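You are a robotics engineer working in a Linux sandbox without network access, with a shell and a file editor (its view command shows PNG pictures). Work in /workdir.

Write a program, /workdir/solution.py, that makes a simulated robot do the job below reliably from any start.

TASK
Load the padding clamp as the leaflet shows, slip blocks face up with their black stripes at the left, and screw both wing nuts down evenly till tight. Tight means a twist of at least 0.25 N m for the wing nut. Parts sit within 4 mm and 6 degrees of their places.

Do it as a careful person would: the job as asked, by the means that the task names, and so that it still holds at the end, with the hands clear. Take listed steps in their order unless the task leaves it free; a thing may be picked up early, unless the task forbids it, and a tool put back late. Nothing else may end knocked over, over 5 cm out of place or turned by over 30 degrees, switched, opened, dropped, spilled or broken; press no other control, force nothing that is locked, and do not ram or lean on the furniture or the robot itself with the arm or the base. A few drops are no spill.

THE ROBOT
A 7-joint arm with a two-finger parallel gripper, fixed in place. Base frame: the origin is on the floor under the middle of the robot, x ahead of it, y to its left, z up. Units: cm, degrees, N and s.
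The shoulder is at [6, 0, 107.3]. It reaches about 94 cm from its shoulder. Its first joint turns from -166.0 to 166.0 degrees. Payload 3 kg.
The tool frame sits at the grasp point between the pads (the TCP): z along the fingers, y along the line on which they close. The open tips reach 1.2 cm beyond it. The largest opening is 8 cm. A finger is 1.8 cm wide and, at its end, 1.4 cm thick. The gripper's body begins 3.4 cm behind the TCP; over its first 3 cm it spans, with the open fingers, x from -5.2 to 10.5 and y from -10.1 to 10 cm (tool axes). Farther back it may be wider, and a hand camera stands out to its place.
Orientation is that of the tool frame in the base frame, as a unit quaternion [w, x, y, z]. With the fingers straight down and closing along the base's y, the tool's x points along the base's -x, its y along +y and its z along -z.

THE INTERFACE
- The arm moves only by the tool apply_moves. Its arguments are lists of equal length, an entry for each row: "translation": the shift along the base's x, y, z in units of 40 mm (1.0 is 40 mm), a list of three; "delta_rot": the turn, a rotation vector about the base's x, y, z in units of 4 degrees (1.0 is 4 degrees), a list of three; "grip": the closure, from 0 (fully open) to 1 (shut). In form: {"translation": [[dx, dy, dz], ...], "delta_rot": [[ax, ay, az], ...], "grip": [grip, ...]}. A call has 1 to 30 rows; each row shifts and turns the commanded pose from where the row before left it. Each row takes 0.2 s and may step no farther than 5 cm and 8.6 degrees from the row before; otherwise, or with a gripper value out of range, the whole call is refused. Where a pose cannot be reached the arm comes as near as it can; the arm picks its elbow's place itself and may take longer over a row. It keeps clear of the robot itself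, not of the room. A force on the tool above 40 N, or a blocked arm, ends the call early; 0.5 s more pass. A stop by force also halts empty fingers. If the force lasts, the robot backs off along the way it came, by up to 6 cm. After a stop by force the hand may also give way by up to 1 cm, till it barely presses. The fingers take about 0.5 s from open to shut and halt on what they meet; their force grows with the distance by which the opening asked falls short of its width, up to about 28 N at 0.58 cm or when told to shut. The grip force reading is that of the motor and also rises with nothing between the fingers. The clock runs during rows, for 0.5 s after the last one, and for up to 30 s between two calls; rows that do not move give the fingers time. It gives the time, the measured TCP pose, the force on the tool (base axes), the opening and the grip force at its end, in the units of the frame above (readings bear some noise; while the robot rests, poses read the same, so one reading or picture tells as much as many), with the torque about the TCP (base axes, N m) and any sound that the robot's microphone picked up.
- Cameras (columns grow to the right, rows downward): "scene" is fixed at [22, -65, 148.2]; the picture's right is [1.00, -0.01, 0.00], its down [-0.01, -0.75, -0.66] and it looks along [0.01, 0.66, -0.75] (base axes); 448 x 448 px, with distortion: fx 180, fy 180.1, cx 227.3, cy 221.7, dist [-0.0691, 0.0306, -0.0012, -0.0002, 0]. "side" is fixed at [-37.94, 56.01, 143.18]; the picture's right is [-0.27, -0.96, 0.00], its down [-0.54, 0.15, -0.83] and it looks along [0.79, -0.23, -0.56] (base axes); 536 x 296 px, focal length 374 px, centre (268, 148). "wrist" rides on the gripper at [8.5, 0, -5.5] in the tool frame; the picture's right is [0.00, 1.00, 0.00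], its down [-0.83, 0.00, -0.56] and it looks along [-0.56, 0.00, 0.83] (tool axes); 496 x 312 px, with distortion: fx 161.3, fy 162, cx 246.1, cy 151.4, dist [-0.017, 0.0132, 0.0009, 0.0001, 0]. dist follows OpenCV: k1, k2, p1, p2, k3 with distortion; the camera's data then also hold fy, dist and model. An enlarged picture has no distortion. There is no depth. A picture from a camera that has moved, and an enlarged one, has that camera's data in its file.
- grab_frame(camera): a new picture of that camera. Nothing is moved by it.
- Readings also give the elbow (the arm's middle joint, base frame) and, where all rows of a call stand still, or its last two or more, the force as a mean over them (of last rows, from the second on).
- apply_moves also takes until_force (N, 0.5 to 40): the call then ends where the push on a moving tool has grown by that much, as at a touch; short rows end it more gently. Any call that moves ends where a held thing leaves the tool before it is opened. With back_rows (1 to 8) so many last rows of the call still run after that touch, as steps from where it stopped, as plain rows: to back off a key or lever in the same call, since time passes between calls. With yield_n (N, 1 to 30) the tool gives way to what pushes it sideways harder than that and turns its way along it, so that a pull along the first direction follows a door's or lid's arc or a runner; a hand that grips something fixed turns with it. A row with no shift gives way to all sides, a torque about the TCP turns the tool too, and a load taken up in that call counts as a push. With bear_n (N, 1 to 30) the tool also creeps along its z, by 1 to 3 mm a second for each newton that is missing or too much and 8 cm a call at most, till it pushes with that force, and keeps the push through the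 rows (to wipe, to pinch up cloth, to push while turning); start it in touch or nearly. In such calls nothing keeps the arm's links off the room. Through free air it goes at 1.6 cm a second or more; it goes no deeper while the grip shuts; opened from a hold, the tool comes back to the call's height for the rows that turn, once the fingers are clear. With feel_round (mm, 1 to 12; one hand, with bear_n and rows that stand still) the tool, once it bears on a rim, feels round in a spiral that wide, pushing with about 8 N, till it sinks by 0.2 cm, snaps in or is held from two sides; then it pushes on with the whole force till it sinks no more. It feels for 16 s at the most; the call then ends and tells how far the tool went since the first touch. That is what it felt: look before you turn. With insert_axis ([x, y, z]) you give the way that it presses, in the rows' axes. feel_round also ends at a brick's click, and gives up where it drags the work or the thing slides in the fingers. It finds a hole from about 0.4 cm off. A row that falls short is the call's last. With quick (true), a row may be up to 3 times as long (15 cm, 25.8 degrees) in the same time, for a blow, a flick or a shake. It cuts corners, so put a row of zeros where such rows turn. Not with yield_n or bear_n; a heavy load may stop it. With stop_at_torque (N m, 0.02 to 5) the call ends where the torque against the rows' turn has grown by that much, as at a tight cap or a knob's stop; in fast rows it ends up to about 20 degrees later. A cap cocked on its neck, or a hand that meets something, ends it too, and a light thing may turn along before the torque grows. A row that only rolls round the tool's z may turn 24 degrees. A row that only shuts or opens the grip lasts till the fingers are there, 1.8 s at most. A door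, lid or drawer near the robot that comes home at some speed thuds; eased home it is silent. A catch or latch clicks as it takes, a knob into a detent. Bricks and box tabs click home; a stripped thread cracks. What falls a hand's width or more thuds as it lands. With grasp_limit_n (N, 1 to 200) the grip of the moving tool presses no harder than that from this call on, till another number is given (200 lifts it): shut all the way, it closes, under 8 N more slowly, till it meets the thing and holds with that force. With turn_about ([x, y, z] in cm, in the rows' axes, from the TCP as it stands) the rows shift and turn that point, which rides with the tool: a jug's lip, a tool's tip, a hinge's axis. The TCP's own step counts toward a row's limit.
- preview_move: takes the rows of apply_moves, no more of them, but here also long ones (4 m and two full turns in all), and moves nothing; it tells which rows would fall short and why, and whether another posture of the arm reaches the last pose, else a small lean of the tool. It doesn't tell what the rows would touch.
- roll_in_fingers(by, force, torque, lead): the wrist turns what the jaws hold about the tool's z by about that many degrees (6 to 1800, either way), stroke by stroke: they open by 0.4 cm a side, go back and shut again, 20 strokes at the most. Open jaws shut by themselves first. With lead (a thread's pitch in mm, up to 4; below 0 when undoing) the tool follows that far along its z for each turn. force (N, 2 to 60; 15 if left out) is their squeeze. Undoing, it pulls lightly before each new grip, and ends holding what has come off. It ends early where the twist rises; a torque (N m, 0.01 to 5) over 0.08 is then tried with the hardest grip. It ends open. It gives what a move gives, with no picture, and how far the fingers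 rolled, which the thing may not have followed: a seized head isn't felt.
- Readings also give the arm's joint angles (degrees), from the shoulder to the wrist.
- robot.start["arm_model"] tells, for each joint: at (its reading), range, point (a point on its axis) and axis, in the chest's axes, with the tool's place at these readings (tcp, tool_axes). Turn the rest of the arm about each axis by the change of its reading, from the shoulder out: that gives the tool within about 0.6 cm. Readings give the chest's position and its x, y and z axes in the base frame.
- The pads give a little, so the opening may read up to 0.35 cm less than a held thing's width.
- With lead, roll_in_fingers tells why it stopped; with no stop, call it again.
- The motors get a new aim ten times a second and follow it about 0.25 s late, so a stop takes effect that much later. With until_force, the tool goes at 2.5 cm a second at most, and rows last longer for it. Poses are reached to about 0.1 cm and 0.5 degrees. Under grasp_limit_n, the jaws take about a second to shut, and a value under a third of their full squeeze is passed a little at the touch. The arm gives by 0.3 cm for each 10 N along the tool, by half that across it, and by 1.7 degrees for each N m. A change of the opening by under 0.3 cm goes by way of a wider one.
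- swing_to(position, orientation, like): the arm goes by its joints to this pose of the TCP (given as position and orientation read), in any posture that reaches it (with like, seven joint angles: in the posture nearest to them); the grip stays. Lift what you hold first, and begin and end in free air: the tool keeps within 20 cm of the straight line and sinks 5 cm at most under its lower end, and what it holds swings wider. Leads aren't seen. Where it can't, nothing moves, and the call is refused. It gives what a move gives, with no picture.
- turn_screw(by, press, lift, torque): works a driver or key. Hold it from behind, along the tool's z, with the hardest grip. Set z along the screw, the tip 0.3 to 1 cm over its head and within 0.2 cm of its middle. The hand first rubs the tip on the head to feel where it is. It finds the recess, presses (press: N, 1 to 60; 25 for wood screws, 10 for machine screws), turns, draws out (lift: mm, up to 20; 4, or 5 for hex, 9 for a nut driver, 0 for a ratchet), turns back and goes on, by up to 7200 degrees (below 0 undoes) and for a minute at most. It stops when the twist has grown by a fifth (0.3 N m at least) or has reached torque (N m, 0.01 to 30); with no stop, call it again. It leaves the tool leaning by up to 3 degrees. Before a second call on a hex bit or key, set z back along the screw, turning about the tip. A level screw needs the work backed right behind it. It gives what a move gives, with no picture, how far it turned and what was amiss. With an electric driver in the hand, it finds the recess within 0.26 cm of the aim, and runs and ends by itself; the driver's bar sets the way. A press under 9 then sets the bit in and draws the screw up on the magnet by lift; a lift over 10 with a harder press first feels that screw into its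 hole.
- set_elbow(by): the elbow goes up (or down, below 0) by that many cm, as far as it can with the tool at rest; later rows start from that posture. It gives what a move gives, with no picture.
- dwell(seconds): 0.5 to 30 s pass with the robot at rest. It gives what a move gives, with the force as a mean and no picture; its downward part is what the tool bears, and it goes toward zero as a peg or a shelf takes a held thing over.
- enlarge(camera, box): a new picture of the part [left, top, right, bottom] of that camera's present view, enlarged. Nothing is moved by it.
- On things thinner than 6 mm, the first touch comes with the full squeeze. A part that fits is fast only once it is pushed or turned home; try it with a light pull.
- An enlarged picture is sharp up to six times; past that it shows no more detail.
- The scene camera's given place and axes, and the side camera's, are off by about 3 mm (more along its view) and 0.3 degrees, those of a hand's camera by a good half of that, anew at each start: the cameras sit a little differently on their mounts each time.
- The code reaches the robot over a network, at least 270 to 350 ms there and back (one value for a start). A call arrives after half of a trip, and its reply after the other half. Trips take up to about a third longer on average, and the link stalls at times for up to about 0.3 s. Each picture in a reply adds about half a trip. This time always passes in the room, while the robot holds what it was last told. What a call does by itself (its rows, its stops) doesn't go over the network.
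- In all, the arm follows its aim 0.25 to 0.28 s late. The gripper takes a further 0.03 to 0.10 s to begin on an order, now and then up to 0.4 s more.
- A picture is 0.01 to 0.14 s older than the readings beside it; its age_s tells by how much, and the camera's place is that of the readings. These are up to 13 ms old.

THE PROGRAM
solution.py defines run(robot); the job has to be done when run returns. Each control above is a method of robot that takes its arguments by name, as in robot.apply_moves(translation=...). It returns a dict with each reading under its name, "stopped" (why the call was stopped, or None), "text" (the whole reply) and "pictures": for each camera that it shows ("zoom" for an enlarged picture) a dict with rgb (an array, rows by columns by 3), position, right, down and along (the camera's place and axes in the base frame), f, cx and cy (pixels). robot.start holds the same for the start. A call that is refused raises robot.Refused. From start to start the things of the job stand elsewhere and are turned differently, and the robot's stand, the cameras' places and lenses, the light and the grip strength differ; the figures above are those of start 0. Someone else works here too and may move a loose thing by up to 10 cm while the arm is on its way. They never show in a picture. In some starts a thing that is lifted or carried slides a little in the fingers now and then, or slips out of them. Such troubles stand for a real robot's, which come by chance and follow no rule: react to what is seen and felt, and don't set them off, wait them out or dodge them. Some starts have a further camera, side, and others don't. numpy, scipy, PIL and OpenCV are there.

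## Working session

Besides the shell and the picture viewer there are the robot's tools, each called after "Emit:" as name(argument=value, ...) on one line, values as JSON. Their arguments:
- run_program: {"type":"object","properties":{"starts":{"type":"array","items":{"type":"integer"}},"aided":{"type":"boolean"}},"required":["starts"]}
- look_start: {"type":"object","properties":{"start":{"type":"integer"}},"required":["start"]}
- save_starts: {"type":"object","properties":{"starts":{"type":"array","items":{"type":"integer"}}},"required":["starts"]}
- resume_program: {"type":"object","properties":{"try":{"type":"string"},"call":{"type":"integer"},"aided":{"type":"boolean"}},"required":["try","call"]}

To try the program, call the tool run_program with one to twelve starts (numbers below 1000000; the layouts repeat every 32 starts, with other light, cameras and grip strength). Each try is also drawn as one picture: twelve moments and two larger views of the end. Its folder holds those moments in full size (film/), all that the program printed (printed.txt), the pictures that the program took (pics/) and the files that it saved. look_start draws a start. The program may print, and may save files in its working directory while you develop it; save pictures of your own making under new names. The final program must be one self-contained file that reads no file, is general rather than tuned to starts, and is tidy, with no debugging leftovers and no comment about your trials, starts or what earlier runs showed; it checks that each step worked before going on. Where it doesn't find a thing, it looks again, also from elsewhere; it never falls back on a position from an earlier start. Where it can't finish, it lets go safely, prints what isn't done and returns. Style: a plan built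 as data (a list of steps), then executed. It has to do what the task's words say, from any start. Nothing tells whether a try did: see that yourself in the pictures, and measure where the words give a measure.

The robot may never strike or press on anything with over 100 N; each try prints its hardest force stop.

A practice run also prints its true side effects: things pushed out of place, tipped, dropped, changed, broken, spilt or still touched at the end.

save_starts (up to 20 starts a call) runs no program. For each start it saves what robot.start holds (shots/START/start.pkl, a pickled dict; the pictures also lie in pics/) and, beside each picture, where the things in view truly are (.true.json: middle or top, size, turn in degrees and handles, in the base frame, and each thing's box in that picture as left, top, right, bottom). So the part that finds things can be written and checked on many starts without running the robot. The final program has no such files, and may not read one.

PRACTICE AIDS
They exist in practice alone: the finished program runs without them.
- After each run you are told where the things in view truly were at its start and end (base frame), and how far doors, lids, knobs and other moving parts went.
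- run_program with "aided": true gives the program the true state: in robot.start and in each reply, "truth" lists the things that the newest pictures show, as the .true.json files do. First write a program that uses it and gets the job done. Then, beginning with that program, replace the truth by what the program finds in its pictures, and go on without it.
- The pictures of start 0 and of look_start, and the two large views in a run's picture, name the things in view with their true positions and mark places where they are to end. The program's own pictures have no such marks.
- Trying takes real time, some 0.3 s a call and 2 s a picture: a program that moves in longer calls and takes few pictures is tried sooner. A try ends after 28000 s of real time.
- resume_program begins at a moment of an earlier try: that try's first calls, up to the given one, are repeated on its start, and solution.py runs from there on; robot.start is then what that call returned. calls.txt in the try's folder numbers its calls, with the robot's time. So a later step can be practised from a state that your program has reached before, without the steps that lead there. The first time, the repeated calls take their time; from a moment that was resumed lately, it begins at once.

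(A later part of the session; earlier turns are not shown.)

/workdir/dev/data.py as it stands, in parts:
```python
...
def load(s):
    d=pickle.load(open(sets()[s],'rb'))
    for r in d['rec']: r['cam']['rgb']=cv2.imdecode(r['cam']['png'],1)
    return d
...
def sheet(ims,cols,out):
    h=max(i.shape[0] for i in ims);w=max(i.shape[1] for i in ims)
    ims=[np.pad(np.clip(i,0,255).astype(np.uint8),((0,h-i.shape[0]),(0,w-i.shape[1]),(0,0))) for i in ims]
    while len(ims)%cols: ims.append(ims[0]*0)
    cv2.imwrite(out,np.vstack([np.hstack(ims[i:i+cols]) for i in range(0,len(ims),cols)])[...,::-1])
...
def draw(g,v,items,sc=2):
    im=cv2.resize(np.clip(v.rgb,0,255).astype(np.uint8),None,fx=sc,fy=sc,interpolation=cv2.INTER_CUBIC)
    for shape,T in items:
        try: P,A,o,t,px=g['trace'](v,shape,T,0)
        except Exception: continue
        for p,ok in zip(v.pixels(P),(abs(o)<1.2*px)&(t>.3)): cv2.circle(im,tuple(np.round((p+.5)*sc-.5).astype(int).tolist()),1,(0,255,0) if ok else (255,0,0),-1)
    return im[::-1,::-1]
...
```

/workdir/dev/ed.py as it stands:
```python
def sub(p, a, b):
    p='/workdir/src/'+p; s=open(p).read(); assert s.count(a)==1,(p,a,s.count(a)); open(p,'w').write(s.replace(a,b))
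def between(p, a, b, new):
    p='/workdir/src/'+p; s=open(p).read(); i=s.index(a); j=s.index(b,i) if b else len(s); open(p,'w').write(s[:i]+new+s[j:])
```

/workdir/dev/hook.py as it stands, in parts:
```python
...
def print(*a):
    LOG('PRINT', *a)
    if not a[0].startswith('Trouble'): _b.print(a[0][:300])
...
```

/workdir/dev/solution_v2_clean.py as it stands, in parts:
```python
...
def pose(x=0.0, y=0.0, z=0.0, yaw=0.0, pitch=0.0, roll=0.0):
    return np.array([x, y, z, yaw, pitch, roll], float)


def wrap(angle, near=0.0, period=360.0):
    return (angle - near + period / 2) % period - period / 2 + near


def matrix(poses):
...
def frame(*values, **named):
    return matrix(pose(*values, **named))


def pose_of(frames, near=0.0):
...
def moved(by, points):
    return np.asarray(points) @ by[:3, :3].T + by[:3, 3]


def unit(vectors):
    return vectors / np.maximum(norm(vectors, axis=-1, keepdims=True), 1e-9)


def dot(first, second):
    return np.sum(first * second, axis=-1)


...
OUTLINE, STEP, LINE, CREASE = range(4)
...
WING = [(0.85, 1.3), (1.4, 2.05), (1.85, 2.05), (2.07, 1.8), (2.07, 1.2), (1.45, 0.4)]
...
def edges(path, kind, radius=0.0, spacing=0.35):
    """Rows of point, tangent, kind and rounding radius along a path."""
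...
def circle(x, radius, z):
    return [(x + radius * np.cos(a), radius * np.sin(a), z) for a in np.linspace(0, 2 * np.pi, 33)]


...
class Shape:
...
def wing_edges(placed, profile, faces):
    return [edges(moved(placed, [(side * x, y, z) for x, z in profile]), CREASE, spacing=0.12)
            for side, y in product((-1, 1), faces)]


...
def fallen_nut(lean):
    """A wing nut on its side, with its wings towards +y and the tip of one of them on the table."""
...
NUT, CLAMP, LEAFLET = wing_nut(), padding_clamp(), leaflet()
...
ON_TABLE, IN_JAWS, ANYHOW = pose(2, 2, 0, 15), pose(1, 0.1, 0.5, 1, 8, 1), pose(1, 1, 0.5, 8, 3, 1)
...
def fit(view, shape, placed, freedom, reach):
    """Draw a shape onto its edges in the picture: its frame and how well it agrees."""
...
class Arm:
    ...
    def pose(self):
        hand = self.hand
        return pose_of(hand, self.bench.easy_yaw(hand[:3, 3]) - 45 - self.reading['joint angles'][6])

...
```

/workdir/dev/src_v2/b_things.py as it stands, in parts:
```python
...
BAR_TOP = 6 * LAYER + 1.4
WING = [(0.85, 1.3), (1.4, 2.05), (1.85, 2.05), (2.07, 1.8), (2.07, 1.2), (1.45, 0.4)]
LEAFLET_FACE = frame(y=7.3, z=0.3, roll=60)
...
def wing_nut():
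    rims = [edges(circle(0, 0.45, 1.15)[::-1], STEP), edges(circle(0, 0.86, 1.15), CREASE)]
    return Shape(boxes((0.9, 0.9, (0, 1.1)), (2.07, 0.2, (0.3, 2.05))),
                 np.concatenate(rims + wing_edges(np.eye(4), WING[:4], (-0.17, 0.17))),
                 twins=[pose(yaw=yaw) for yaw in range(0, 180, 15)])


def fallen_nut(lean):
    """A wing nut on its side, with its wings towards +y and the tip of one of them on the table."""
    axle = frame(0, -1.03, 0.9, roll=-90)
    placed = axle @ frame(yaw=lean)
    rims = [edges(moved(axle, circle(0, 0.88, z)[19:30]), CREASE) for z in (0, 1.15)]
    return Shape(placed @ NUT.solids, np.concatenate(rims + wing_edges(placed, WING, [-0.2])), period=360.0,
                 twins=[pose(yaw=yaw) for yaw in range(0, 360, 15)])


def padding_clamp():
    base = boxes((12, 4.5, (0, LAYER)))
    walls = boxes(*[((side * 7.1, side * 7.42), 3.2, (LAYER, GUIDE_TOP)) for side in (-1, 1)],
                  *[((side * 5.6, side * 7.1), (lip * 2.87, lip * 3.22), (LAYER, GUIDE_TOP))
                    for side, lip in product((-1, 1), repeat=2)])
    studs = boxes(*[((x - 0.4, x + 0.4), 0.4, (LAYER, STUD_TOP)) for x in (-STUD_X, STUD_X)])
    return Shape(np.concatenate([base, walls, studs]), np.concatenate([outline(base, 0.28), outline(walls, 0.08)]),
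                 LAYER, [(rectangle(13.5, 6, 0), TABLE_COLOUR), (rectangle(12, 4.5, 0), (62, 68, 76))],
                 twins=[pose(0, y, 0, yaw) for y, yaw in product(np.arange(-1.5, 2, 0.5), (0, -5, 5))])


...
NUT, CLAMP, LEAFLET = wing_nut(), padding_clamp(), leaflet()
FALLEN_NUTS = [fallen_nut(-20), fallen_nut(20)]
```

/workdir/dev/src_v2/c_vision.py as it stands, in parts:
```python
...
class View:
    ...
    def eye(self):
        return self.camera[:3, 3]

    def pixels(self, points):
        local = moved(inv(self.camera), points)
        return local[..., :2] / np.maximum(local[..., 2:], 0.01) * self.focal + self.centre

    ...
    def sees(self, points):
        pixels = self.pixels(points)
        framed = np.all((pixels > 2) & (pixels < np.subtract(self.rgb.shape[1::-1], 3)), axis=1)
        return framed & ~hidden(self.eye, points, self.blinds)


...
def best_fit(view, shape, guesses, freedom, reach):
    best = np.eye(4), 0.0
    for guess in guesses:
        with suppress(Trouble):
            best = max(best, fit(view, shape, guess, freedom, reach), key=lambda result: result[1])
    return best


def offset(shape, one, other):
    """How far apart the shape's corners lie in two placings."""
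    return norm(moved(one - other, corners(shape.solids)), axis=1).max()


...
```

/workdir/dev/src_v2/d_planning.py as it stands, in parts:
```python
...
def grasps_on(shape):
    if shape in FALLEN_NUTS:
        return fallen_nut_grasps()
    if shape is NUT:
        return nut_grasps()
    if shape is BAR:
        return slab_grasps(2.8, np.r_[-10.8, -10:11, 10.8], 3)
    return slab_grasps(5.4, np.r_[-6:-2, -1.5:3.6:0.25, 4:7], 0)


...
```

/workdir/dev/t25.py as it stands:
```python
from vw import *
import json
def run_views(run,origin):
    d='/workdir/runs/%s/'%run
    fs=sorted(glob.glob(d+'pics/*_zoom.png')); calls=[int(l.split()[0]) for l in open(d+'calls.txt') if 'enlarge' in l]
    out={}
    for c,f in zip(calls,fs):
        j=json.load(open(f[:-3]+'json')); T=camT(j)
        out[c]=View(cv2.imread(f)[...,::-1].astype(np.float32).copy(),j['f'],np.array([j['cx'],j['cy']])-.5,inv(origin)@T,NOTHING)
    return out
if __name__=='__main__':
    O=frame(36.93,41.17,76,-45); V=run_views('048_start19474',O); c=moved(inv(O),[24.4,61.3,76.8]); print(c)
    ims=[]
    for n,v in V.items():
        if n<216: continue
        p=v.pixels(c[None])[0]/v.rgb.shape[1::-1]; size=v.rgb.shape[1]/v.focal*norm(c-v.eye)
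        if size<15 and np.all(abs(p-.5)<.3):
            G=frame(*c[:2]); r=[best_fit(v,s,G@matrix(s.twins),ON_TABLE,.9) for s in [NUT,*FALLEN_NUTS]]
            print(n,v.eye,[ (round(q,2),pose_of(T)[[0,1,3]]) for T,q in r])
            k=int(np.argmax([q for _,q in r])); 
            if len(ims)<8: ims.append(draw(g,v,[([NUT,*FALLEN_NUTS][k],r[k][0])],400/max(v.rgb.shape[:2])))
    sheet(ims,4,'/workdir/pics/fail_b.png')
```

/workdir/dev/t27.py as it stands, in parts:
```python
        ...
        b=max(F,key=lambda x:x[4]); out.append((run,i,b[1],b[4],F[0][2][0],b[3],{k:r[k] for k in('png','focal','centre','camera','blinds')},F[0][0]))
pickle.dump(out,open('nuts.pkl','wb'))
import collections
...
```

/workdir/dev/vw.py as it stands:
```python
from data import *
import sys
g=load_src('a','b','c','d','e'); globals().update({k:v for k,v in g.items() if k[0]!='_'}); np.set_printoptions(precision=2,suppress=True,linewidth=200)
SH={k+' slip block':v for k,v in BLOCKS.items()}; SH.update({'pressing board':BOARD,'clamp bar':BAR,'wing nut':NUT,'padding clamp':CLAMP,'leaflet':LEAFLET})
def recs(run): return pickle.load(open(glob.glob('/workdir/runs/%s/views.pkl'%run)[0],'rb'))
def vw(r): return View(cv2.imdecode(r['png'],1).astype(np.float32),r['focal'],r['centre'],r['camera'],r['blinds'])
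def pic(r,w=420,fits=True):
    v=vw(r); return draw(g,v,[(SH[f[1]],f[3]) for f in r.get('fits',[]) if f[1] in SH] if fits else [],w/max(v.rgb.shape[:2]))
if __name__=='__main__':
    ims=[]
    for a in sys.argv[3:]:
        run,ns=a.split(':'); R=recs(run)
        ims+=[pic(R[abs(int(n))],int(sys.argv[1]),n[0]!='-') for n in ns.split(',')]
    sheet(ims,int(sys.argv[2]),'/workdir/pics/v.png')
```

```bash
cd /workdir/dev && cat > t28.py <<'EOF'
from t25 import *
O=frame(36.93,41.17,76,-45); V=run_views('048_start19474',O); N=pickle.load(open('nuts.pkl','rb'))
def model(P,tilt,lean):
    R,H,r,t=P[:4]; W=P[4:].reshape(-1,2)
    turn=frame(roll=-tilt)
    low=moved(turn,[*circle(0,R,0),*circle(0,R,H)])[:,2].min(); mid=moved(turn,[0,0,1.03])
    axle=frame(0,-mid[1],-low)@turn; placed=axle@frame(yaw=lean)
    rims=[circle(0,R,0),circle(0,r,0),circle(0,R,H)[19:30]] if tilt>100 else [circle(0,R,z)[19:30] for z in (0,H)]
    return Shape(placed@NUT.solids,np.concatenate([edges(moved(axle,x),CREASE) for x in rims]+wing_edges(placed,W,[-t])),period=360.,twins=[pose(yaw=y) for y in range(0,360,15)])
A=[(V[n],frame(-23,5.35,0,-14)) for n in (222,242,354,361)]
B=[(vw(o[6]),o[5]) for o in N if o[2]=='nut' and o[3]>.7][1:]
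leans=[max((-20,20),key=lambda l:fit(v,fallen_nut(l),T,ON_TABLE,.3)[1]) for v,T in B]
def score(P,show=False):
    r=[fit(v,model(P,128,0),T,pose(2,2,.05,15,1,2),.3) for v,T in A]+[fit(v,model(P,90,l),T,pose(2,2,.05,15,2,1),.3) for (v,T),l in zip(B,leans)]
    if show: print([(float(round(q,2)),pose_of(T)[2:]) for T,q in r])
    return np.mean([q for _,q in r])
if __name__=='__main__':
    P=np.r_[.88,1.15,.45,.2,np.ravel(WING+[(.9,.35)])]; best=score(P,1)
    for step in (.05,.03,.02):
        for i in range(len(P)):
            for s in (-step,step):
                while 1:
                    Q=P.copy(); Q[i]+=s; q=score(Q)
                    if q<=best+.001: break
                    P,best=Q,q
        print(best,P)
    score(P,1)
    S=model(P,128,0); sheet([draw(g,v,[(S,fit(v,S,T,ON_TABLE,.3)[0])],1.5) for v,T in A],2,'/workdir/pics/fail_d.png')
EOF
time python t28.py | sed 's/array//g'
```

```text
[(0.63, ([  0.01, -14.68,  -0.72,   1.33])), (0.73, ([  0.  , -14.13,   0.1 ,   0.89])), (0.63, ([  0.  , -14.4 ,  -0.39,   1.33])), (0.66, ([ -0.  , -14.33,   0.05,   0.76])), (0.84, ([  -0.01, -129.2 ,   -1.32,   -0.01])), (0.82, ([   0.01, -128.85,   -1.16,   -0.08])), (0.8, ([ -0.  , -83.06,  -0.06,  -0.33])), (0.81, ([ -0.01, -81.18,  -1.72,   0.11])), (0.64, ([  0.02, -82.41,  -2.86,  -0.04]))]
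0.8062722813490921 [0.93 1.15 0.45 0.2  0.8  1.35 1.35 2.05 1.95 2.05 2.07 1.8  2.07 1.2  1.45 0.4  1.   0.35]
0.8092837245115626 [0.93 1.18 0.45 0.2  0.8  1.35 1.35 2.05 1.95 2.05 2.07 1.8  2.07 1.2  1.45 0.4  1.   0.35]
0.8246475406586232 [0.91 1.18 0.45 0.2  0.8  1.35 1.35 2.05 1.95 2.05 2.07 1.8  2.07 1.2  1.45 0.4  1.   0.35]
[(0.74, ([  0.01, -14.21,   0.1 ,   0.33])), (0.79, ([  0.  , -14.51,  -0.25,   1.04])), (0.71, ([  0.  , -14.38,  -0.28,   0.93])), (0.71, ([  0.01, -14.38,   0.11,   0.3 ])), (0.94, ([  -0.01, -128.37,   -2.37,    0.26])), (0.93, ([   0.01, -129.36,   -0.87,   -0.04])), (0.9, ([ -0.  , -81.28,  -0.76,  -0.5 ])), (0.86, ([ -0.03, -82.13,  -2.84,   0.07])), (0.84, ([  0.02, -81.87,  -2.3 ,  -0.3 ]))]
real	0m17.664s
user	0m17.378s
sys	0m0.485s
```

View /workdir/pics/fail_d.png

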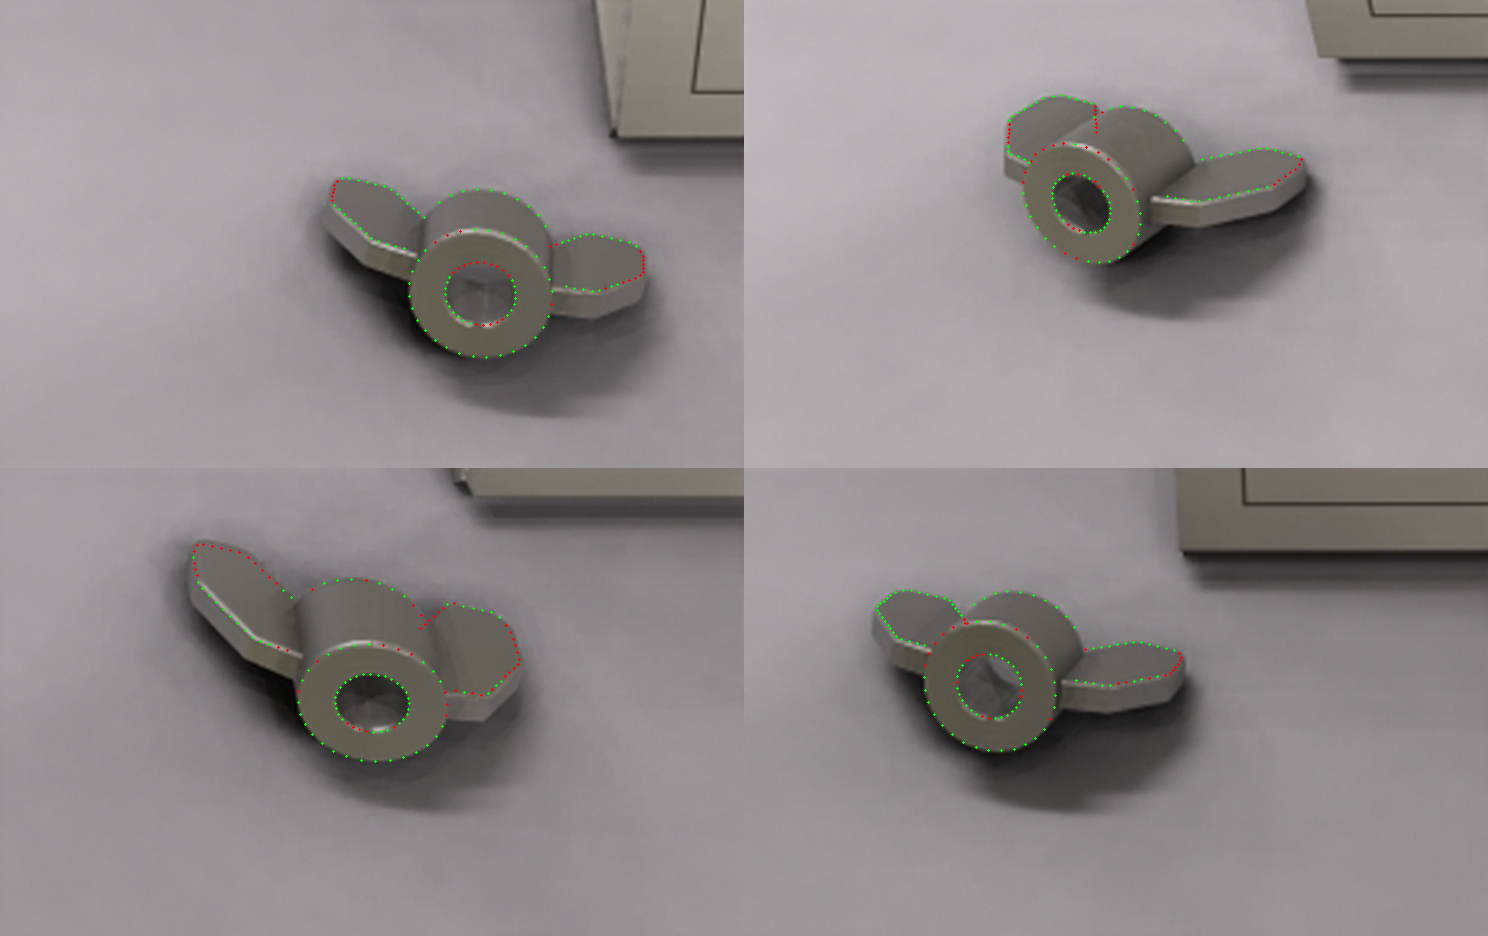

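```bash
cd /workdir/dev && cat > e.py <<'EOF'
from ed import *
sub('b_things.py',"WING = [(0.85, 1.3), (1.4, 2.05), (1.85, 2.05), (2.07, 1.8), (2.07, 1.2), (1.45, 0.4)]",
 "WING = [(0.8, 1.35), (1.35, 2.05), (1.95, 2.05), (2.07, 1.8), (2.07, 1.2), (1.45, 0.4), (1.0, 0.35)]")
between('b_things.py','def fallen_nut(lean):','def padding_clamp','''def fallen_nut(tilt):
    """A wing nut that has tipped over towards +y: onto the side of its hub, or further, onto its wing tips."""
    placed = frame(0, 0.15, 0.9 * np.sin(np.radians(tilt)), roll=-tilt) @ frame(z=-1.18)
    foot, leans = [circle(0, 0.91, 0)[19:30]], (0, -18, 18)
    if tilt > 90:
        foot, leans = [circle(0, 0.91, 0), circle(0, 0.45, 0)], (0,)
    rims = [edges(moved(placed, rim), CREASE) for rim in (*foot, circle(0, 0.91, 1.18)[19:30])]
    return Shape(placed @ NUT.solids, np.concatenate(rims + wing_edges(placed, WING, [-0.2])), period=360.0,
                 twins=[pose(yaw=yaw, pitch=lean) for yaw, lean in product(range(0, 360, 15), leans)])


''')
sub('b_things.py',"FALLEN_NUTS = [fallen_nut(-20), fallen_nut(20)]","NUT_ON_SIDE, NUT_ON_WINGS = fallen_nut(90), fallen_nut(128)")
sub('c_vision.py','def offset(shape, one, other):','''def fit_nut(view, guess):
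    """The level frame of a wing nut, how well it agrees, and its shape if it has tipped over."""
    results = []
    for fallen, rolling in ((None, 0), (NUT_ON_SIDE, 8), (NUT_ON_WINGS, 0)):
        shape = fallen or NUT
        placed, agrees = best_fit(view, shape, guess @ matrix(shape.twins), ON_TABLE + pose(pitch=rolling), 0.9)
        in_sight = view.sees(moved(placed, shape.edges[:, :3])).mean() > 0.8
        results.append((frame(*pose_of(placed)[:4]), agrees * in_sight, fallen))
    return max(results, key=lambda result: result[1])


def offset(shape, one, other):''')
EOF
python e.py; sed -i "s/if shape in FALLEN_NUTS:/if shape in (NUT_ON_SIDE, NUT_ON_WINGS):/" ../src/d_planning.py
cat > t29.py <<'EOF'
from t25 import *
from t9 import mk
import time, multiprocessing as mp
O=frame(36.93,41.17,76,-45); V=run_views('048_start19474',O); N=pickle.load(open('nuts.pkl','rb'))
c=np.array([-23.09,5.37,.8]); rng=np.random.default_rng(0)
items=[(('%s:%d'%o[:2]),o[2],o[3],vw(o[6]),frame(*o[4][:2,3],yaw=pose_of(o[4])[3]),o[5],o[7][0]) for o in N]
items+=[('48:%d'%n,'wings',1,V[n],frame(*(c[:2]+rng.normal(0,.4,2))),frame(-23,5.4,0,-14),'recognise') for n in (222,225,242,274,354,357,361,363,452,459)]
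def one(i):
    name,kind,q0,v,G,T0,who=items[i]; r=[]
    for s,ro in ((NUT,0),(NUT_ON_SIDE,8),(NUT_ON_WINGS,0)):
        T,q=best_fit(v,s,G@matrix(s.twins),ON_TABLE+pose(pitch=ro),.9); r.append((q,v.sees(moved(T,s.edges[:,:3])).mean(),pose_of(T)))
    return name,kind,q0,who,pose_of(T0),r
if __name__=='__main__':
    cv2.setNumThreads(1)
    R=mp.Pool(2).map(one,range(len(items))); pickle.dump(R,open('nutres.pkl','wb'))
EOF
time OMP_NUM_THREADS=1 OPENBLAS_NUM_THREADS=1 python t29.py
```

```text
Still running in the background as job /tmp/bash_jobs.1000/f24f53097d4f (pid 9025).
```

```bash
cd /workdir/dev && cat /tmp/bash_jobs.1000/f24f53097d4f/stderr; cat > t30.py <<'EOF'
import pickle,numpy as np
np.set_printoptions(precision=2,suppress=True,linewidth=200)
R=pickle.load(open('nutres.pkl','rb'))
Q=lambda x:np.array([a[0] for a in x[5]]); S=lambda x:np.array([a[1] for a in x[5]])
pc=lambda a:np.percentile(a,[0,2,10,50,90,98,100],axis=0).T
for who in ('recognise','hover'):
    P=[x for x in R if x[1]=='wing nut' and x[2]>=.6 and (x[3]=='recognise')==(who=='recognise')]
    print(who,len(P),'old',pc([x[2] for x in P])); print(pc([Q(x) for x in P])); print('seen',pc([S(x)[0] for x in P]))
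    for x in P:
        if Q(x)[0]<.64 or S(x)[0]<.9 or Q(x).argmax(): print('  ',x[0],round(x[2],2),x[4][[0,1,3]],Q(x),S(x))
for x in R:
    if x[1]!='wing nut' and x[2]>=.6: print(x[0],x[1],Q(x),x[5][Q(x).argmax()][2])
Ng=[x for x in R if x[2]<.6]; print('neg',len(Ng)); print(pc([Q(x)*(S(x)>.8) for x in Ng]))
for x in Ng:
    if (Q(x)*(S(x)>.5)).max()>.52: print('  ',x[0],x[3],round(x[2],2),x[5][Q(x).argmax()][2],Q(x),S(x))
EOF
python t30.py
```

```text
real	12m24.945s
user	23m46.155s
sys	0m1.542s
recognise 203 old [0.6  0.64 0.73 0.8  0.85 0.88 0.89]
[[0.71 0.78 0.79 0.83 0.88 0.91 0.92]
 [0.37 0.43 0.45 0.53 0.63 0.74 0.83]
 [0.23 0.25 0.29 0.34 0.41 0.44 0.45]]
seen [1. 1. 1. 1. 1. 1. 1.]
   042_start93:12 0.69 [-30.43  20.94  81.58] [0.71 0.75 0.34] [1. 1. 1.]
hover 141 old [0.6  0.61 0.68 0.81 0.91 0.92 0.94]
[[0.   0.   0.68 0.84 0.91 0.93 0.94]
 [0.   0.   0.33 0.51 0.64 0.7  0.81]
 [0.   0.   0.25 0.34 0.39 0.41 0.44]]
seen [0. 0. 1. 1. 1. 1. 1.]
   031_start16:49 0.77 [ 9.6   0.13 82.82] [0. 0. 0.] [0. 0. 0.]
   031_start18:53 0.6 [-9.83 -0.19 15.41] [0. 0. 0.] [0. 0. 0.]
   031_start22:51 0.7 [   9.79   -0.01 -101.72] [0. 0. 0.] [0. 0. 0.]
   031_start22:55 0.7 [ -9.8   -0.02 -83.22] [0. 0. 0.] [0. 0. 0.]
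   031_start25:55 0.61 [ 9.93 -0.23  3.59] [0. 0. 0.] [0. 0. 0.]
   031_start25:60 0.63 [-9.86 -0.23 18.72] [0. 0. 0.] [0. 0. 0.]
   031_start27:50 0.75 [ 10.01  -0.06 -93.05] [0. 0. 0.] [0. 0. 0.]
   031_start27:59 0.77 [-9.7   0.13 31.39] [0. 0. 0.] [0. 0. 0.]
   031_start28:48 0.79 [  9.57  -0.18 -97.97] [0. 0. 0.] [0. 0. 0.]
   031_start28:52 0.78 [ -9.77   0.06 -78.74] [0. 0. 0.] [0. 0. 0.]
   031_start29:69 0.78 [ -9.57  -0.06 -82.51] [0. 0. 0.] [0. 0. 0.]
   031_start30:71 0.64 [ 10.11  -0.05 172.62] [0. 0. 0.] [0. 0. 0.]
   031_start35:148 0.64 [ 9.55 -0.13  3.19] [0. 0. 0.] [0. 0. 0.]
   031_start7:65 0.73 [ 9.76 -0.08 82.28] [0. 0. 0.] [0. 0. 0.]
035_start17:3 nut [0.27 0.94 0.36] [ -34.95   16.5     0.03 -126.9    14.55   -0.33]
036_start17:3 nut [0.28 0.94 0.34] [ -34.88   16.48    0.02 -127.23   15.31   -0.22]
036_start17:4 nut [0.27 0.91 0.34] [ -34.81   16.64    0.12 -129.41   19.32    0.39]
036_start17:8 nut [0.3  0.89 0.35] [-33.79   7.22   0.03 -81.8   18.78  -0.29]
036_start17:9 nut [0.28 0.85 0.37] [-33.81   7.14   0.03 -82.1   15.54  -0.27]
036_start17:13 nut [0.26 0.82 0.34] [-33.93   4.25   0.07 -82.64  16.73  -0.37]
48:222 wings [0.47 0.44 0.74] [-22.87   5.35   0.   -14.22  -0.     0.  ]
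48:225 wings [0.47 0.45 0.74] [-22.87   5.35   0.   -14.28  -0.     0.  ]
48:242 wings [0.24 0.44 0.76] [-23.18   5.29   0.   -14.48   0.     0.  ]
48:274 wings [0.27 0.37 0.24] [-22.2    4.98   0.28 -37.29 -15.12  -7.13]
48:354 wings [0.36 0.5  0.64] [-22.77   5.23   0.   -12.93   0.    -0.  ]
48:357 wings [0.23 0.43 0.62] [-22.77   5.24   0.   -12.96  -0.    -0.  ]
48:361 wings [0.23 0.41 0.29] [-23.32   4.52  -0.03  71.62  26.2    0.46]
48:363 wings [0.38 0.47 0.36] [-23.09   4.94  -0.66 124.21  32.2    4.66]
48:452 wings [0.31 0.43 0.64] [-22.78   5.23   0.   -12.88  -0.    -0.  ]
48:459 wings [0.31 0.41 0.74] [-23.02   5.37   0.   -14.33   0.     0.  ]
neg 322
[[0.   0.   0.16 0.3  0.8  0.87 0.91]
 [0.   0.   0.26 0.35 0.55 0.62 0.85]
 [0.   0.   0.18 0.23 0.36 0.41 0.45]]
   031_start16:19 recognise 0.6 [-28.4   15.87  -1.    56.44  59.56   5.63] [0.8  0.82 0.34] [1. 1. 1.]
   031_start16:51 pick 0.58 [-28.17   7.13   0.   -39.98   0.    -0.  ] [0.84 0.53 0.37] [1. 1. 1.]
   031_start17:17 recognise 0.6 [-26.67  11.17  -0.   118.64   0.     0.  ] [0.82 0.48 0.28] [1. 1. 1.]
   031_start17:19 recognise 0.5 [-29.32  19.55  -0.   105.78   0.    -0.  ] [0.79 0.62 0.3 ] [1. 1. 1.]
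   031_start17:49 pick 0.6 [-26.49  11.15   0.   -61.54  -0.    -0.  ] [0.79 0.57 0.3 ] [1. 1. 1.]
   031_start17:50 pick 0.55 [-28.15   6.88   0.   118.43  -0.     0.  ] [0.83 0.55 0.31] [1. 1. 1.]
   031_start17:53 pick 0.55 [-29.21  19.54   0.   105.61   0.    -0.  ] [0.81 0.57 0.4 ] [1. 1. 1.]
   031_start17:71 recognise 0.23 [ 48.33  21.13  -0.67 -93.8  -49.07  -3.76] [0.36 0.57 0.31] [1. 1. 1.]
   031_start18:47 pick 0.57 [-39.19   9.28  -0.   -13.09  -0.    -0.  ] [0.88 0.47 0.32] [1. 1. 1.]
   031_start18:50 pick 0.49 [-27.04  12.75  -0.   -90.31  -0.     0.  ] [0.75 0.46 0.28] [1. 1. 1.]
   031_start18:51 pick 0.51 [-27.92   6.99   0.    89.98   0.    -0.  ] [0.79 0.53 0.41] [1. 1. 1.]
   031_start22:17 recognise 0.58 [-29.78   3.02   0.    71.73   0.    -0.  ] [0.84 0.54 0.37] [1. 1. 1.]
   031_start24:53 recognise 0.16 [ -8.97 -10.56  -1.7  175.16 -63.23 -16.05] [0.16 0.59 0.17] [1. 1. 1.]
   031_start25:52 pick 0.57 [-30.69   9.29   0.   -89.28  -0.     0.  ] [0.8  0.49 0.42] [1. 1. 1.]
   031_start25:53 pick 0.48 [-31.03   6.9    0.   -89.31   0.    -0.  ] [0.74 0.58 0.4 ] [1. 1. 1.]
   031_start25:58 pick 0.58 [-27.74   6.84  -0.   -21.73  -0.    -0.  ] [0.87 0.55 0.37] [1. 1. 1.]
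   031_start27:19 recognise 0.59 [-32.76  15.58  -0.    32.54  -0.    -0.  ] [0.77 0.63 0.33] [1. 1. 1.]
   031_start27:52 pick 0.2 [ -27.04    6.65    0.   -132.99    0.      0.  ] [0.91 0.55 0.32] [1. 1. 1.]
   031_start27:56 recognise 0.52 [-27.04   6.63   0.    47.58  -0.    -0.  ] [0.8  0.54 0.38] [1. 1. 1.]
   031_start28:17 recognise 0.48 [-26.87  18.58  -0.    25.05  -0.    -0.  ] [0.79 0.51 0.32] [1. 1. 1.]
   031_start28:19 recognise 0.56 [-35.89   7.85  -0.    12.4   -0.    -0.  ] [0.82 0.52 0.42] [1. 1. 1.]
   031_start29:18 recognise 0.58 [-30.47  21.02   0.    81.64   0.    -0.  ] [0.76 0.59 0.29] [1. 1. 1.]
   031_start29:20 recognise 0.58 [-29.4    7.38  -0.   173.22   0.     0.  ] [0.83 0.46 0.44] [1. 1. 1.]
   031_start29:48 recognise 0.56 [-30.48  21.02   0.    81.64  -0.    -0.  ] [0.75 0.54 0.27] [1. 1. 1.]
   031_start29:49 recognise 0.59 [-29.41   7.38  -0.   173.14   0.     0.  ] [0.86 0.46 0.45] [1. 1. 1.]
   031_start29:60 pick 0.59 [-30.37  21.04   0.   -98.48  -0.     0.  ] [0.79 0.5  0.36] [1. 1. 1.]
   031_start29:61 pick 0.24 [-30.45   7.38  -0.91 -78.92 -44.97  -1.52] [0.34 0.56 0.38] [1. 1. 1.]
   031_start29:65 recognise 0.59 [ -30.11    7.71   -0.   -161.56   -0.      0.  ] [0.82 0.57 0.37] [1. 1. 1.]
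   031_start30:17 recognise 0.55 [-25.14  17.14  -0.    -2.58   0.    -0.  ] [0.87 0.54 0.38] [1. 1. 1.]
   031_start30:18 recognise 0.54 [-30.03  11.98  -0.   113.83   0.     0.  ] [0.86 0.52 0.34] [1. 1. 1.]
   031_start30:38 recognise 0.56 [-30.01  12.06   0.   -66.47  -0.    -0.  ] [0.86 0.61 0.36] [1. 1. 1.]
   031_start30:39 recognise 0.56 [-25.12  17.23  -0.    -2.99   0.    -0.  ] [0.88 0.63 0.38] [1. 1. 1.]
   031_start30:57 recognise 0.54 [-30.02  11.99  -0.   113.7   -0.     0.  ] [0.86 0.5  0.34] [1. 1. 1.]
   031_start30:58 recognise 0.56 [-25.13  17.17  -0.   177.32   0.     0.  ] [0.86 0.57 0.35] [1. 1. 1.]
   031_start30:69 pick 0.53 [-30.01  12.01   0.   113.58   0.     0.  ] [0.86 0.51 0.37] [1. 1. 1.]
   031_start30:72 pick 0.59 [-25.15  17.18   0.    -2.67  -0.    -0.  ] [0.76 0.6  0.33] [1. 1. 1.]
   031_start35:16 recognise 0.6 [-25.01  15.05  -0.   104.27   0.     0.  ] [0.87 0.58 0.34] [1. 1. 1.]
   031_start35:41 recognise 0.6 [-25.04  15.09  -0.   -75.67  -0.    -0.  ] [0.87 0.61 0.28] [1. 1. 1.]
   031_start35:53 recognise 0.6 [-25.02  15.05  -0.   104.45   0.     0.  ] [0.88 0.57 0.28] [1. 1. 1.]
   031_start35:65 recognise 0.59 [-25.02  15.01  -0.   104.3    0.     0.  ] [0.87 0.57 0.35] [1. 1. 1.]
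   031_start35:78 recognise 0.59 [-25.01  15.05  -0.   104.41   0.     0.  ] [0.87 0.61 0.34] [1. 1. 1.]
   031_start35:102 recognise 0.6 [-25.07  15.07  -0.   104.48   0.     0.  ] [0.87 0.55 0.31] [1. 1. 1.]
   031_start35:112 recognise 0.59 [-25.04  15.08  -0.   104.28   0.     0.  ] [0.89 0.57 0.33] [1. 1. 1.]
   031_start35:122 recognise 0.59 [-25.07  15.07  -0.   104.62   0.     0.  ] [0.86 0.54 0.34] [1. 1. 1.]
   031_start35:138 pick 0.46 [-30.91  13.33   0.    95.42  -0.    -0.  ] [0.77 0.45 0.31] [1. 1. 1.]
   031_start35:139 pick 0.48 [-27.88   7.02   0.    95.27  -0.     0.  ] [0.71 0.51 0.4 ] [1. 1. 1.]
   031_start35:145 recognise 0.59 [-25.06  15.1   -0.   104.43   0.     0.  ] [0.86 0.53 0.28] [1. 1. 1.]
   031_start35:146 pick 0.47 [-27.83   7.03   0.   -87.     0.    -0.  ] [0.67 0.39 0.29] [1. 1. 1.]
   031_start35:149 pick 0.45 [-25.01  14.97  -0.   -76.03   0.     0.  ] [0.71 0.44 0.35] [1. 1. 1.]
   031_start35:150 pick 0.49 [-28.13   6.97   0.   -45.98   0.     0.  ] [0.8  0.47 0.36] [1. 1. 1.]
   031_start7:13 recognise 0.21 [46.65 20.4   0.71 25.84 26.57 -9.14] [0.4  0.57 0.29] [1. 1. 1.]
   031_start7:18 recognise 0.57 [-27.44  16.59  -0.   135.28  -0.     0.  ] [0.8  0.56 0.32] [1. 1. 1.]
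   031_start7:20 recognise 0.51 [-34.81   7.52  -0.   175.36   0.     0.  ] [0.86 0.47 0.32] [1. 1. 1.]
   031_start7:34 recognise 0.57 [-27.54  16.59  -0.   135.35  -0.     0.  ] [0.8  0.61 0.32] [1. 1. 1.]
   031_start7:35 recognise 0.54 [-34.88   7.5   -0.    -4.7   -0.    -0.  ] [0.86 0.46 0.41] [1. 1. 1.]
   031_start7:66 pick 0.5 [-27.5   16.59  -0.   135.67   0.    -0.  ] [0.75 0.42 0.33] [1. 1. 1.]
   031_start7:67 pick 0.56 [-27.88   7.08   0.   -44.61   0.    -0.  ] [0.81 0.45 0.35] [1. 1. 1.]
   035_start17:7 recognise 0.31 [ 28.2   14.05  -1.07  25.5   46.86 -11.57] [0.4  0.53 0.41] [1. 1. 1.]
   035_start17:8 recognise 0.5 [ 8.12 12.12 -0.2  92.7  25.46 -2.01] [0.45 0.68 0.44] [0.82 0.83 0.85]
   035_start17:10 recognise 0.56 [  7.77  20.78  -0.02 -79.22 -36.89   5.11] [0.42 0.85 0.43] [1. 1. 1.]
   036_start17:17 hover 0.41 [-34.29   6.72   0.   -30.86  -0.    -0.  ] [0.81 0.59 0.38] [1. 1. 1.]
   037_start17:61 hover 0.34 [ -31.5     6.74    0.28 -138.43  -50.9    10.11] [0.24 0.57 0.26] [1. 1. 1.]
   039_start76:51 recognise 0.41 [ 27.83  21.13   0.96 -83.03 -47.26 -12.81] [0.3  0.63 0.36] [1. 1. 1.]
   039_start76:59 recognise 0.41 [ 27.8   21.94  -0.01 -85.42 -48.59  -9.58] [0.3  0.6  0.32] [1. 1. 1.]
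```

```bash
cd /workdir/dev && cat > e.py <<'EOF'
from ed import *
between('b_things.py','def fallen_nut(tilt):','def padding_clamp','''def fallen_nut(tilt, lean):
    """A wing nut that has tipped over towards +y and has rolled about its own axis."""
    axle = frame(0, 0.15, 0.9 * np.sin(np.radians(tilt)), roll=-tilt) @ frame(z=-1.18)
    placed, axis = axle @ frame(yaw=lean), moved(axle, [(0, 0, 0), (0, 0, 1.18)])
    foot = [circle(0, 0.91, 0), circle(0, 0.45, 0)] if tilt > 90 else [circle(0, 0.91, 0)[18:31]]
    hub = [edges(moved(axle, rim), CREASE, spacing=0.1) for rim in (*foot, circle(0, 0.91, 1.18)[19:30])]
    hub += [edges(flank, CREASE, 0.91, 0.12) for flank in (axis, axis[::-1])]
    return Shape(placed @ NUT.solids, np.concatenate(hub + wing_edges(placed, WING, [-0.2])), period=360.0,
                 twins=[pose(yaw=yaw) for yaw in range(0, 360, 15)])


''')
sub('b_things.py',"NUT_ON_SIDE, NUT_ON_WINGS = fallen_nut(90), fallen_nut(128)","""NUT_ON_WINGS = fallen_nut(128, 0)
FALLEN_NUTS = [NUT_ON_WINGS, *(fallen_nut(90, lean) for lean in (-18, 0, 18))]""")
between('c_vision.py','def fit_nut(view, guess):','def offset(','')
sub('d_planning.py',"if shape in (NUT_ON_SIDE, NUT_ON_WINGS):","if shape in FALLEN_NUTS:")
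EOF
python e.py
cat > t29.py <<'EOF'
from t25 import *
import time, multiprocessing as mp
O=frame(36.93,41.17,76,-45); V=run_views('048_start19474',O); N=pickle.load(open('nuts.pkl','rb'))
old={x[0]:x[5][0][0] for x in pickle.load(open('nutres.pkl','rb'))}
def aim(v):
    d=v.camera[:3,:3]@np.r_[(np.array(v.rgb.shape[1::-1])/2-v.centre)/v.focal,1]; return frame(*(v.eye+d*(1.1-v.eye[2])/d[2])[:2])
items=[(('%s:%d'%o[:2]),o[2],o[3],vw(o[6]),frame(*o[4][:2,3],yaw=pose_of(o[4])[3]),o[5],o[7][0]) for o in N if 0<old['%s:%d'%o[:2]]<.62]
items+=[('48:%d'%n,'wings',1,V[n],aim(V[n]),frame(-23,5.4,0,-14),'recognise') for n in (222,225,242,274,354,357,361,363,452,459)]
def one(i):
    name,kind,q0,v,G,T0,who=items[i]; r=[]
    for s in FALLEN_NUTS:
        T,q=best_fit(v,s,G@matrix(s.twins),ON_TABLE,.9); r.append((q*(v.sees(moved(T,s.edges[:,:3])).mean()>.8),T))
    return r
if __name__=='__main__':
    cv2.setNumThreads(1); print(len(items))
    R=mp.Pool(2).map(one,range(len(items)),1); ims=[]
    for it,r in zip(items,R):
        q=np.array([a[0] for a in r]); k=q.argmax()
        if q.max()>.47 or it[2]>.7 and it[1]!='wing nut':
            print(it[0],it[6],q,pose_of(r[k][1])[[0,1,3]],it[4][:2,3])
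            if it[2]<.7: ims.append(draw(g,it[3],[(FALLEN_NUTS[k],r[k][1])],.6))
    if ims: sheet(ims[:12],4,'/workdir/pics/fail_e.png')
EOF
time OMP_NUM_THREADS=1 OPENBLAS_NUM_THREADS=1 python t29.py
```

```text
277
035_start17:3 recognise [0.33 0.32 0.52 0.87] [ -35.07   16.3  -128.07] [-35.   16.4]
035_start17:8 recognise [0.53 0.   0.51 0.48] [   8.66   12.34 -175.34] [ 8.  12.8]
035_start17:10 recognise [0.38 0.51 0.42 0.39] [ 7.94 21.97 -6.54] [ 8.4 22. ]
036_start17:3 recognise [0.34 0.48 0.51 0.86] [ -35.01   16.28 -128.24] [-35.   16.4]
036_start17:4 hover [0.33 0.46 0.55 0.84] [ -35.     16.4  -129.81] [-34.97  16.27]
036_start17:8 hover [0.36 0.51 0.58 0.8 ] [-33.72   6.93 -81.69] [-34.   7.]
036_start17:9 hover [0.41 0.47 0.6  0.81] [-33.77   6.89 -81.25] [-33.69   6.93]
036_start17:13 hover [0.27 0.61 0.59 0.69] [-33.88   3.97 -81.45] [-34.   4.]
48:222 recognise [0.21 0.23 0.25 0.25] [-24.67   4.98 169.12] [-24.36   5.59]
48:225 recognise [0.15 0.24 0.23 0.2 ] [-21.68   5.11  -2.58] [-20.89   4.8 ]
48:242 recognise [0.79 0.35 0.29 0.31] [-23.17   5.28 -14.42] [-22.97   4.24]
48:274 recognise [0.77 0.32 0.29 0.3 ] [-23.16   5.26 -14.35] [-22.92   4.11]
48:354 recognise [0.67 0.24 0.27 0.25] [-22.75   5.24 -14.01] [-22.84   4.55]
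48:357 recognise [0.15 0.23 0.22 0.22] [-24.03   5.92 -31.64] [-24.7    6.36]
48:361 recognise [0.23 0.3  0.29 0.25] [-21.38   5.03 -12.07] [-21.61   4.6 ]
48:363 recognise [0.29 0.32 0.28 0.32] [-23.27   5.02 -54.51] [-24.43   5.38]
48:452 recognise [0.67 0.26 0.27 0.27] [-22.77   5.23 -13.36] [-22.77   4.58]
48:459 recognise [0.24 0.3  0.25 0.27] [-21.36   5.02 -12.49] [-21.56   4.58]
real	5m15.848s
user	10m18.090s
sys	0m2.880s
```

View /workdir/pics/fail_e.png

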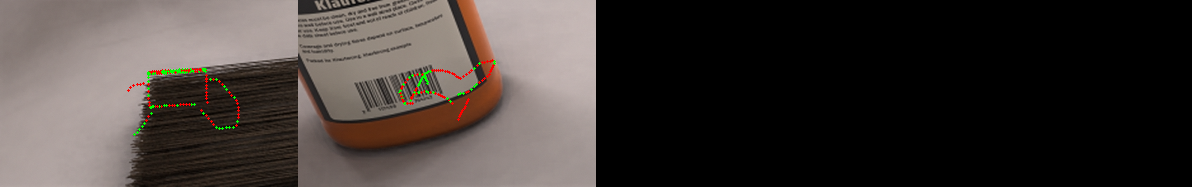

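```bash
cd /workdir/dev && cat > e.py <<'EOF'
from ed import *
sub('b_things.py',""", period=360.0,
                 twins=[pose(yaw=yaw) for yaw in range(0, 360, 15)])""",", period=360.0)")
sub('b_things.py',"""(-0.17, 0.17))),
                 twins=[pose(yaw=yaw) for yaw in range(0, 180, 15)])""","(-0.17, 0.17))))")
sub('c_vision.py','def offset(shape, one, other):','''def promising(view, shape, guess):
    """The frames round the guess in which the shape's edges run most like the picture's."""
    pixel = moved(inv(view.camera), guess[:3, 3])[2] / view.focal
    slopes = np.dstack(np.gradient(cv2.GaussianBlur(view.rgb.mean(2), (0, 0), 0.05 / pixel))[::-1])
    slopes /= norm(slopes, axis=2, keepdims=True) + 20 * pixel
    shifts = np.array(list(product(*[np.arange(-2.4, 2.5, 0.2)] * 2, [0])))
    slides = view.pixels(moved(guess, shifts)) - view.pixels(guess[:3, 3])
    ranked = []
    for yaw in np.arange(0, shape.period, 9):
        turned = guess @ frame(yaw=yaw)
        points = moved(turned, shape.edges[:, :3])
        across = unit(np.cross(points - view.eye, shape.edges[:, 3:6] @ turned[:3, :3].T))
        on, beside = (view.pixels(points + (shape.edges[:, 7:] + step) * across) for step in (0, 0.01))
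        met = cv2.remap(slopes, np.float32(on + slides[:, None]), None, cv2.INTER_NEAREST)
        scores = np.mean(2 * dot(met, unit(beside - on)) ** 2 - dot(met, met), axis=1)
        ranked.append((scores.max(), *shifts[scores.argmax()], yaw))
    return [guess @ frame(*values) for _, *values in sorted(ranked)[-8:]]


def fit_nut(view, guess):
    """The frame of a wing nut near the guess, and its shape there if it has tipped over. None if there is none."""
    for choices in ([None], FALLEN_NUTS):
        fits = [(*best_fit(view, fallen or NUT, promising(view, fallen or NUT, guess), ON_TABLE, 0.3), fallen)
                for fallen in choices]
        placed, agrees, fallen = max(fits, key=lambda result: result[1])
        if agrees > 0.6 and view.sees(moved(placed, (fallen or NUT).edges[:, :3])).mean() > 0.8:
            return placed, fallen
    return None, None


def offset(shape, one, other):''')
EOF
python e.py
cat > t29.py <<'EOF'
from t25 import *
import time, multiprocessing as mp
O=frame(36.93,41.17,76,-45); V=run_views('048_start19474',O); N=pickle.load(open('nuts.pkl','rb'))
old={x[0]:x[5][0] for x in pickle.load(open('nutres.pkl','rb'))}
def aim(v):
    d=v.camera[:3,:3]@np.r_[(np.array(v.rgb.shape[1::-1])/2-v.centre)/v.focal,1]; return frame(*(v.eye+d*(1.1-v.eye[2])/d[2])[:2])
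def kind(o):
    q=old['%s:%d'%o[:2]][0]; return 'up' if q>.62 else 'side' if o[2]=='nut' and o[3]>.7 else 'neg'
items=[(('%s:%d'%o[:2]),kind(o),vw(o[6]),frame(*o[4][:2,3],yaw=pose_of(o[4])[3]),o[7][0]) for o in N if 0<old['%s:%d'%o[:2]][0]]
items+=[('48:%d'%n,'wings',V[n],aim(V[n]),'recognise') for n in (222,225,242,274,354,357,361,363,452,459)]
SS=[NUT,*FALLEN_NUTS]
def one(i):
    name,kind,v,G,who=items[i]; r=[]
    for s in SS[:1] if kind=='up' else SS:
        T,q=best_fit(v,s,promising(v,s,G),ON_TABLE,.3); r.append((q*(v.sees(moved(T,s.edges[:,:3])).mean()>.8),T))
    return r
if __name__=='__main__':
    cv2.setNumThreads(1); print(len(items))
    R=mp.Pool(2).map(one,range(len(items)),1); ims=[]; U=[]
    for it,r in zip(items,R):
        q=np.array([a[0] for a in r]); k=q.argmax(); p=pose_of(r[k][1]); odd=False
        if it[1]=='up':
            o=old[it[0]]; U.append([q[0],q[0]-o[0],norm((p-o[2])[:2]),abs(wrap(p[3]-o[2][3],0,180))]); odd=U[-1][1]<-.07 or U[-1][2]>.1
        if odd or it[1] in('side','wings') or it[1]=='neg' and q.max()>.5:
            print(it[0],it[1],it[4],q,p[[0,1,3]])
            if it[1] in('up','neg'): ims.append(draw(g,it[2],[(SS[k],r[k][1])],.6))
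    print(np.percentile(U,[0,2,50,98,100],axis=0).T)
    if ims: sheet(ims[:16],4,'/workdir/pics/fail_f.png')
EOF
time OMP_NUM_THREADS=1 OPENBLAS_NUM_THREADS=1 python t29.py
```

```text
661
031_start29:61 neg pick [0.88 0.42 0.43 0.42 0.45] [ -30.08    7.72 -161.44]
035_start17:3 side recognise [0.27 0.35 0.46 0.51 0.87] [ -35.07   16.31 -128.04]
035_start17:8 neg recognise [0.44 0.48 0.55 0.53 0.5 ] [  8.95  12.26 -90.21]
035_start17:10 neg recognise [0.22 0.65 0.71 0.46 0.71] [  6.36  21.55 109.37]
036_start17:3 side recognise [0.27 0.33 0.44 0.51 0.86] [ -35.01   16.28 -128.27]
036_start17:4 side hover [0.27 0.33 0.44 0.56 0.84] [ -35.     16.4  -129.81]
036_start17:8 side hover [0.24 0.37 0.49 0.43 0.8 ] [-33.72   6.93 -81.67]
036_start17:9 side hover [0.29 0.41 0.59 0.6  0.81] [-33.77   6.88 -81.55]
036_start17:13 side hover [0.24 0.25 0.58 0.58 0.69] [-33.88   3.97 -81.61]
037_start17:61 neg hover [0.78 0.36 0.29 0.31 0.46] [-30.78   8.02  85.96]
039_start68:45 up hover [0.72] [-39.35  -4.52 -22.44]
039_start76:48 neg recognise [0.27 0.25 0.5  0.5  0.6 ] [27.06 23.46 98.46]
039_start76:51 neg recognise [0.25 0.34 0.52 0.37 0.62] [27.05 23.46 99.42]
039_start76:56 neg recognise [0.27 0.27 0.48 0.47 0.59] [27.06 23.47 98.29]
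039_start76:59 neg recognise [0.26 0.36 0.54 0.39 0.61] [27.06 23.46 98.56]
042_start81:66 neg hover [0.82 0.36 0.32 0.36 0.31] [-30.74   8.03  87.53]
48:222 wings recognise [0.49 0.77 0.25 0.4  0.29] [-22.87   5.35 -14.25]
48:225 wings recognise [0.47 0.76 0.28 0.28 0.33] [-22.87   5.35 -14.3 ]
48:242 wings recognise [0.32 0.79 0.31 0.32 0.3 ] [-23.17   5.28 -14.39]
48:274 wings recognise [0.28 0.77 0.31 0.3  0.31] [-23.16   5.26 -14.32]
48:354 wings recognise [0.36 0.67 0.23 0.24 0.24] [-22.75   5.24 -14.24]
48:357 wings recognise [0.38 0.66 0.   0.26 0.  ] [-22.76   5.24 -13.41]
48:361 wings recognise [0.34 0.76 0.25 0.31 0.28] [-23.03   5.38 -14.39]
48:363 wings recognise [0.38 0.76 0.31 0.31 0.31] [-23.03   5.37 -14.38]
48:452 wings recognise [0.37 0.69 0.27 0.28 0.26] [-22.76   5.23 -14.49]
48:459 wings recognise [0.35 0.77 0.32 0.31 0.28] [-23.02   5.37 -14.36]
[[ 0.67  0.72  0.83  0.92  0.94]
 [-0.19 -0.01 -0.    0.    0.01]
 [ 0.    0.    0.    0.01  0.02]
 [ 0.    0.    0.03  0.86 10.95]]
real	3m56.211s
user	7m33.907s
sys	0m6.266s
```

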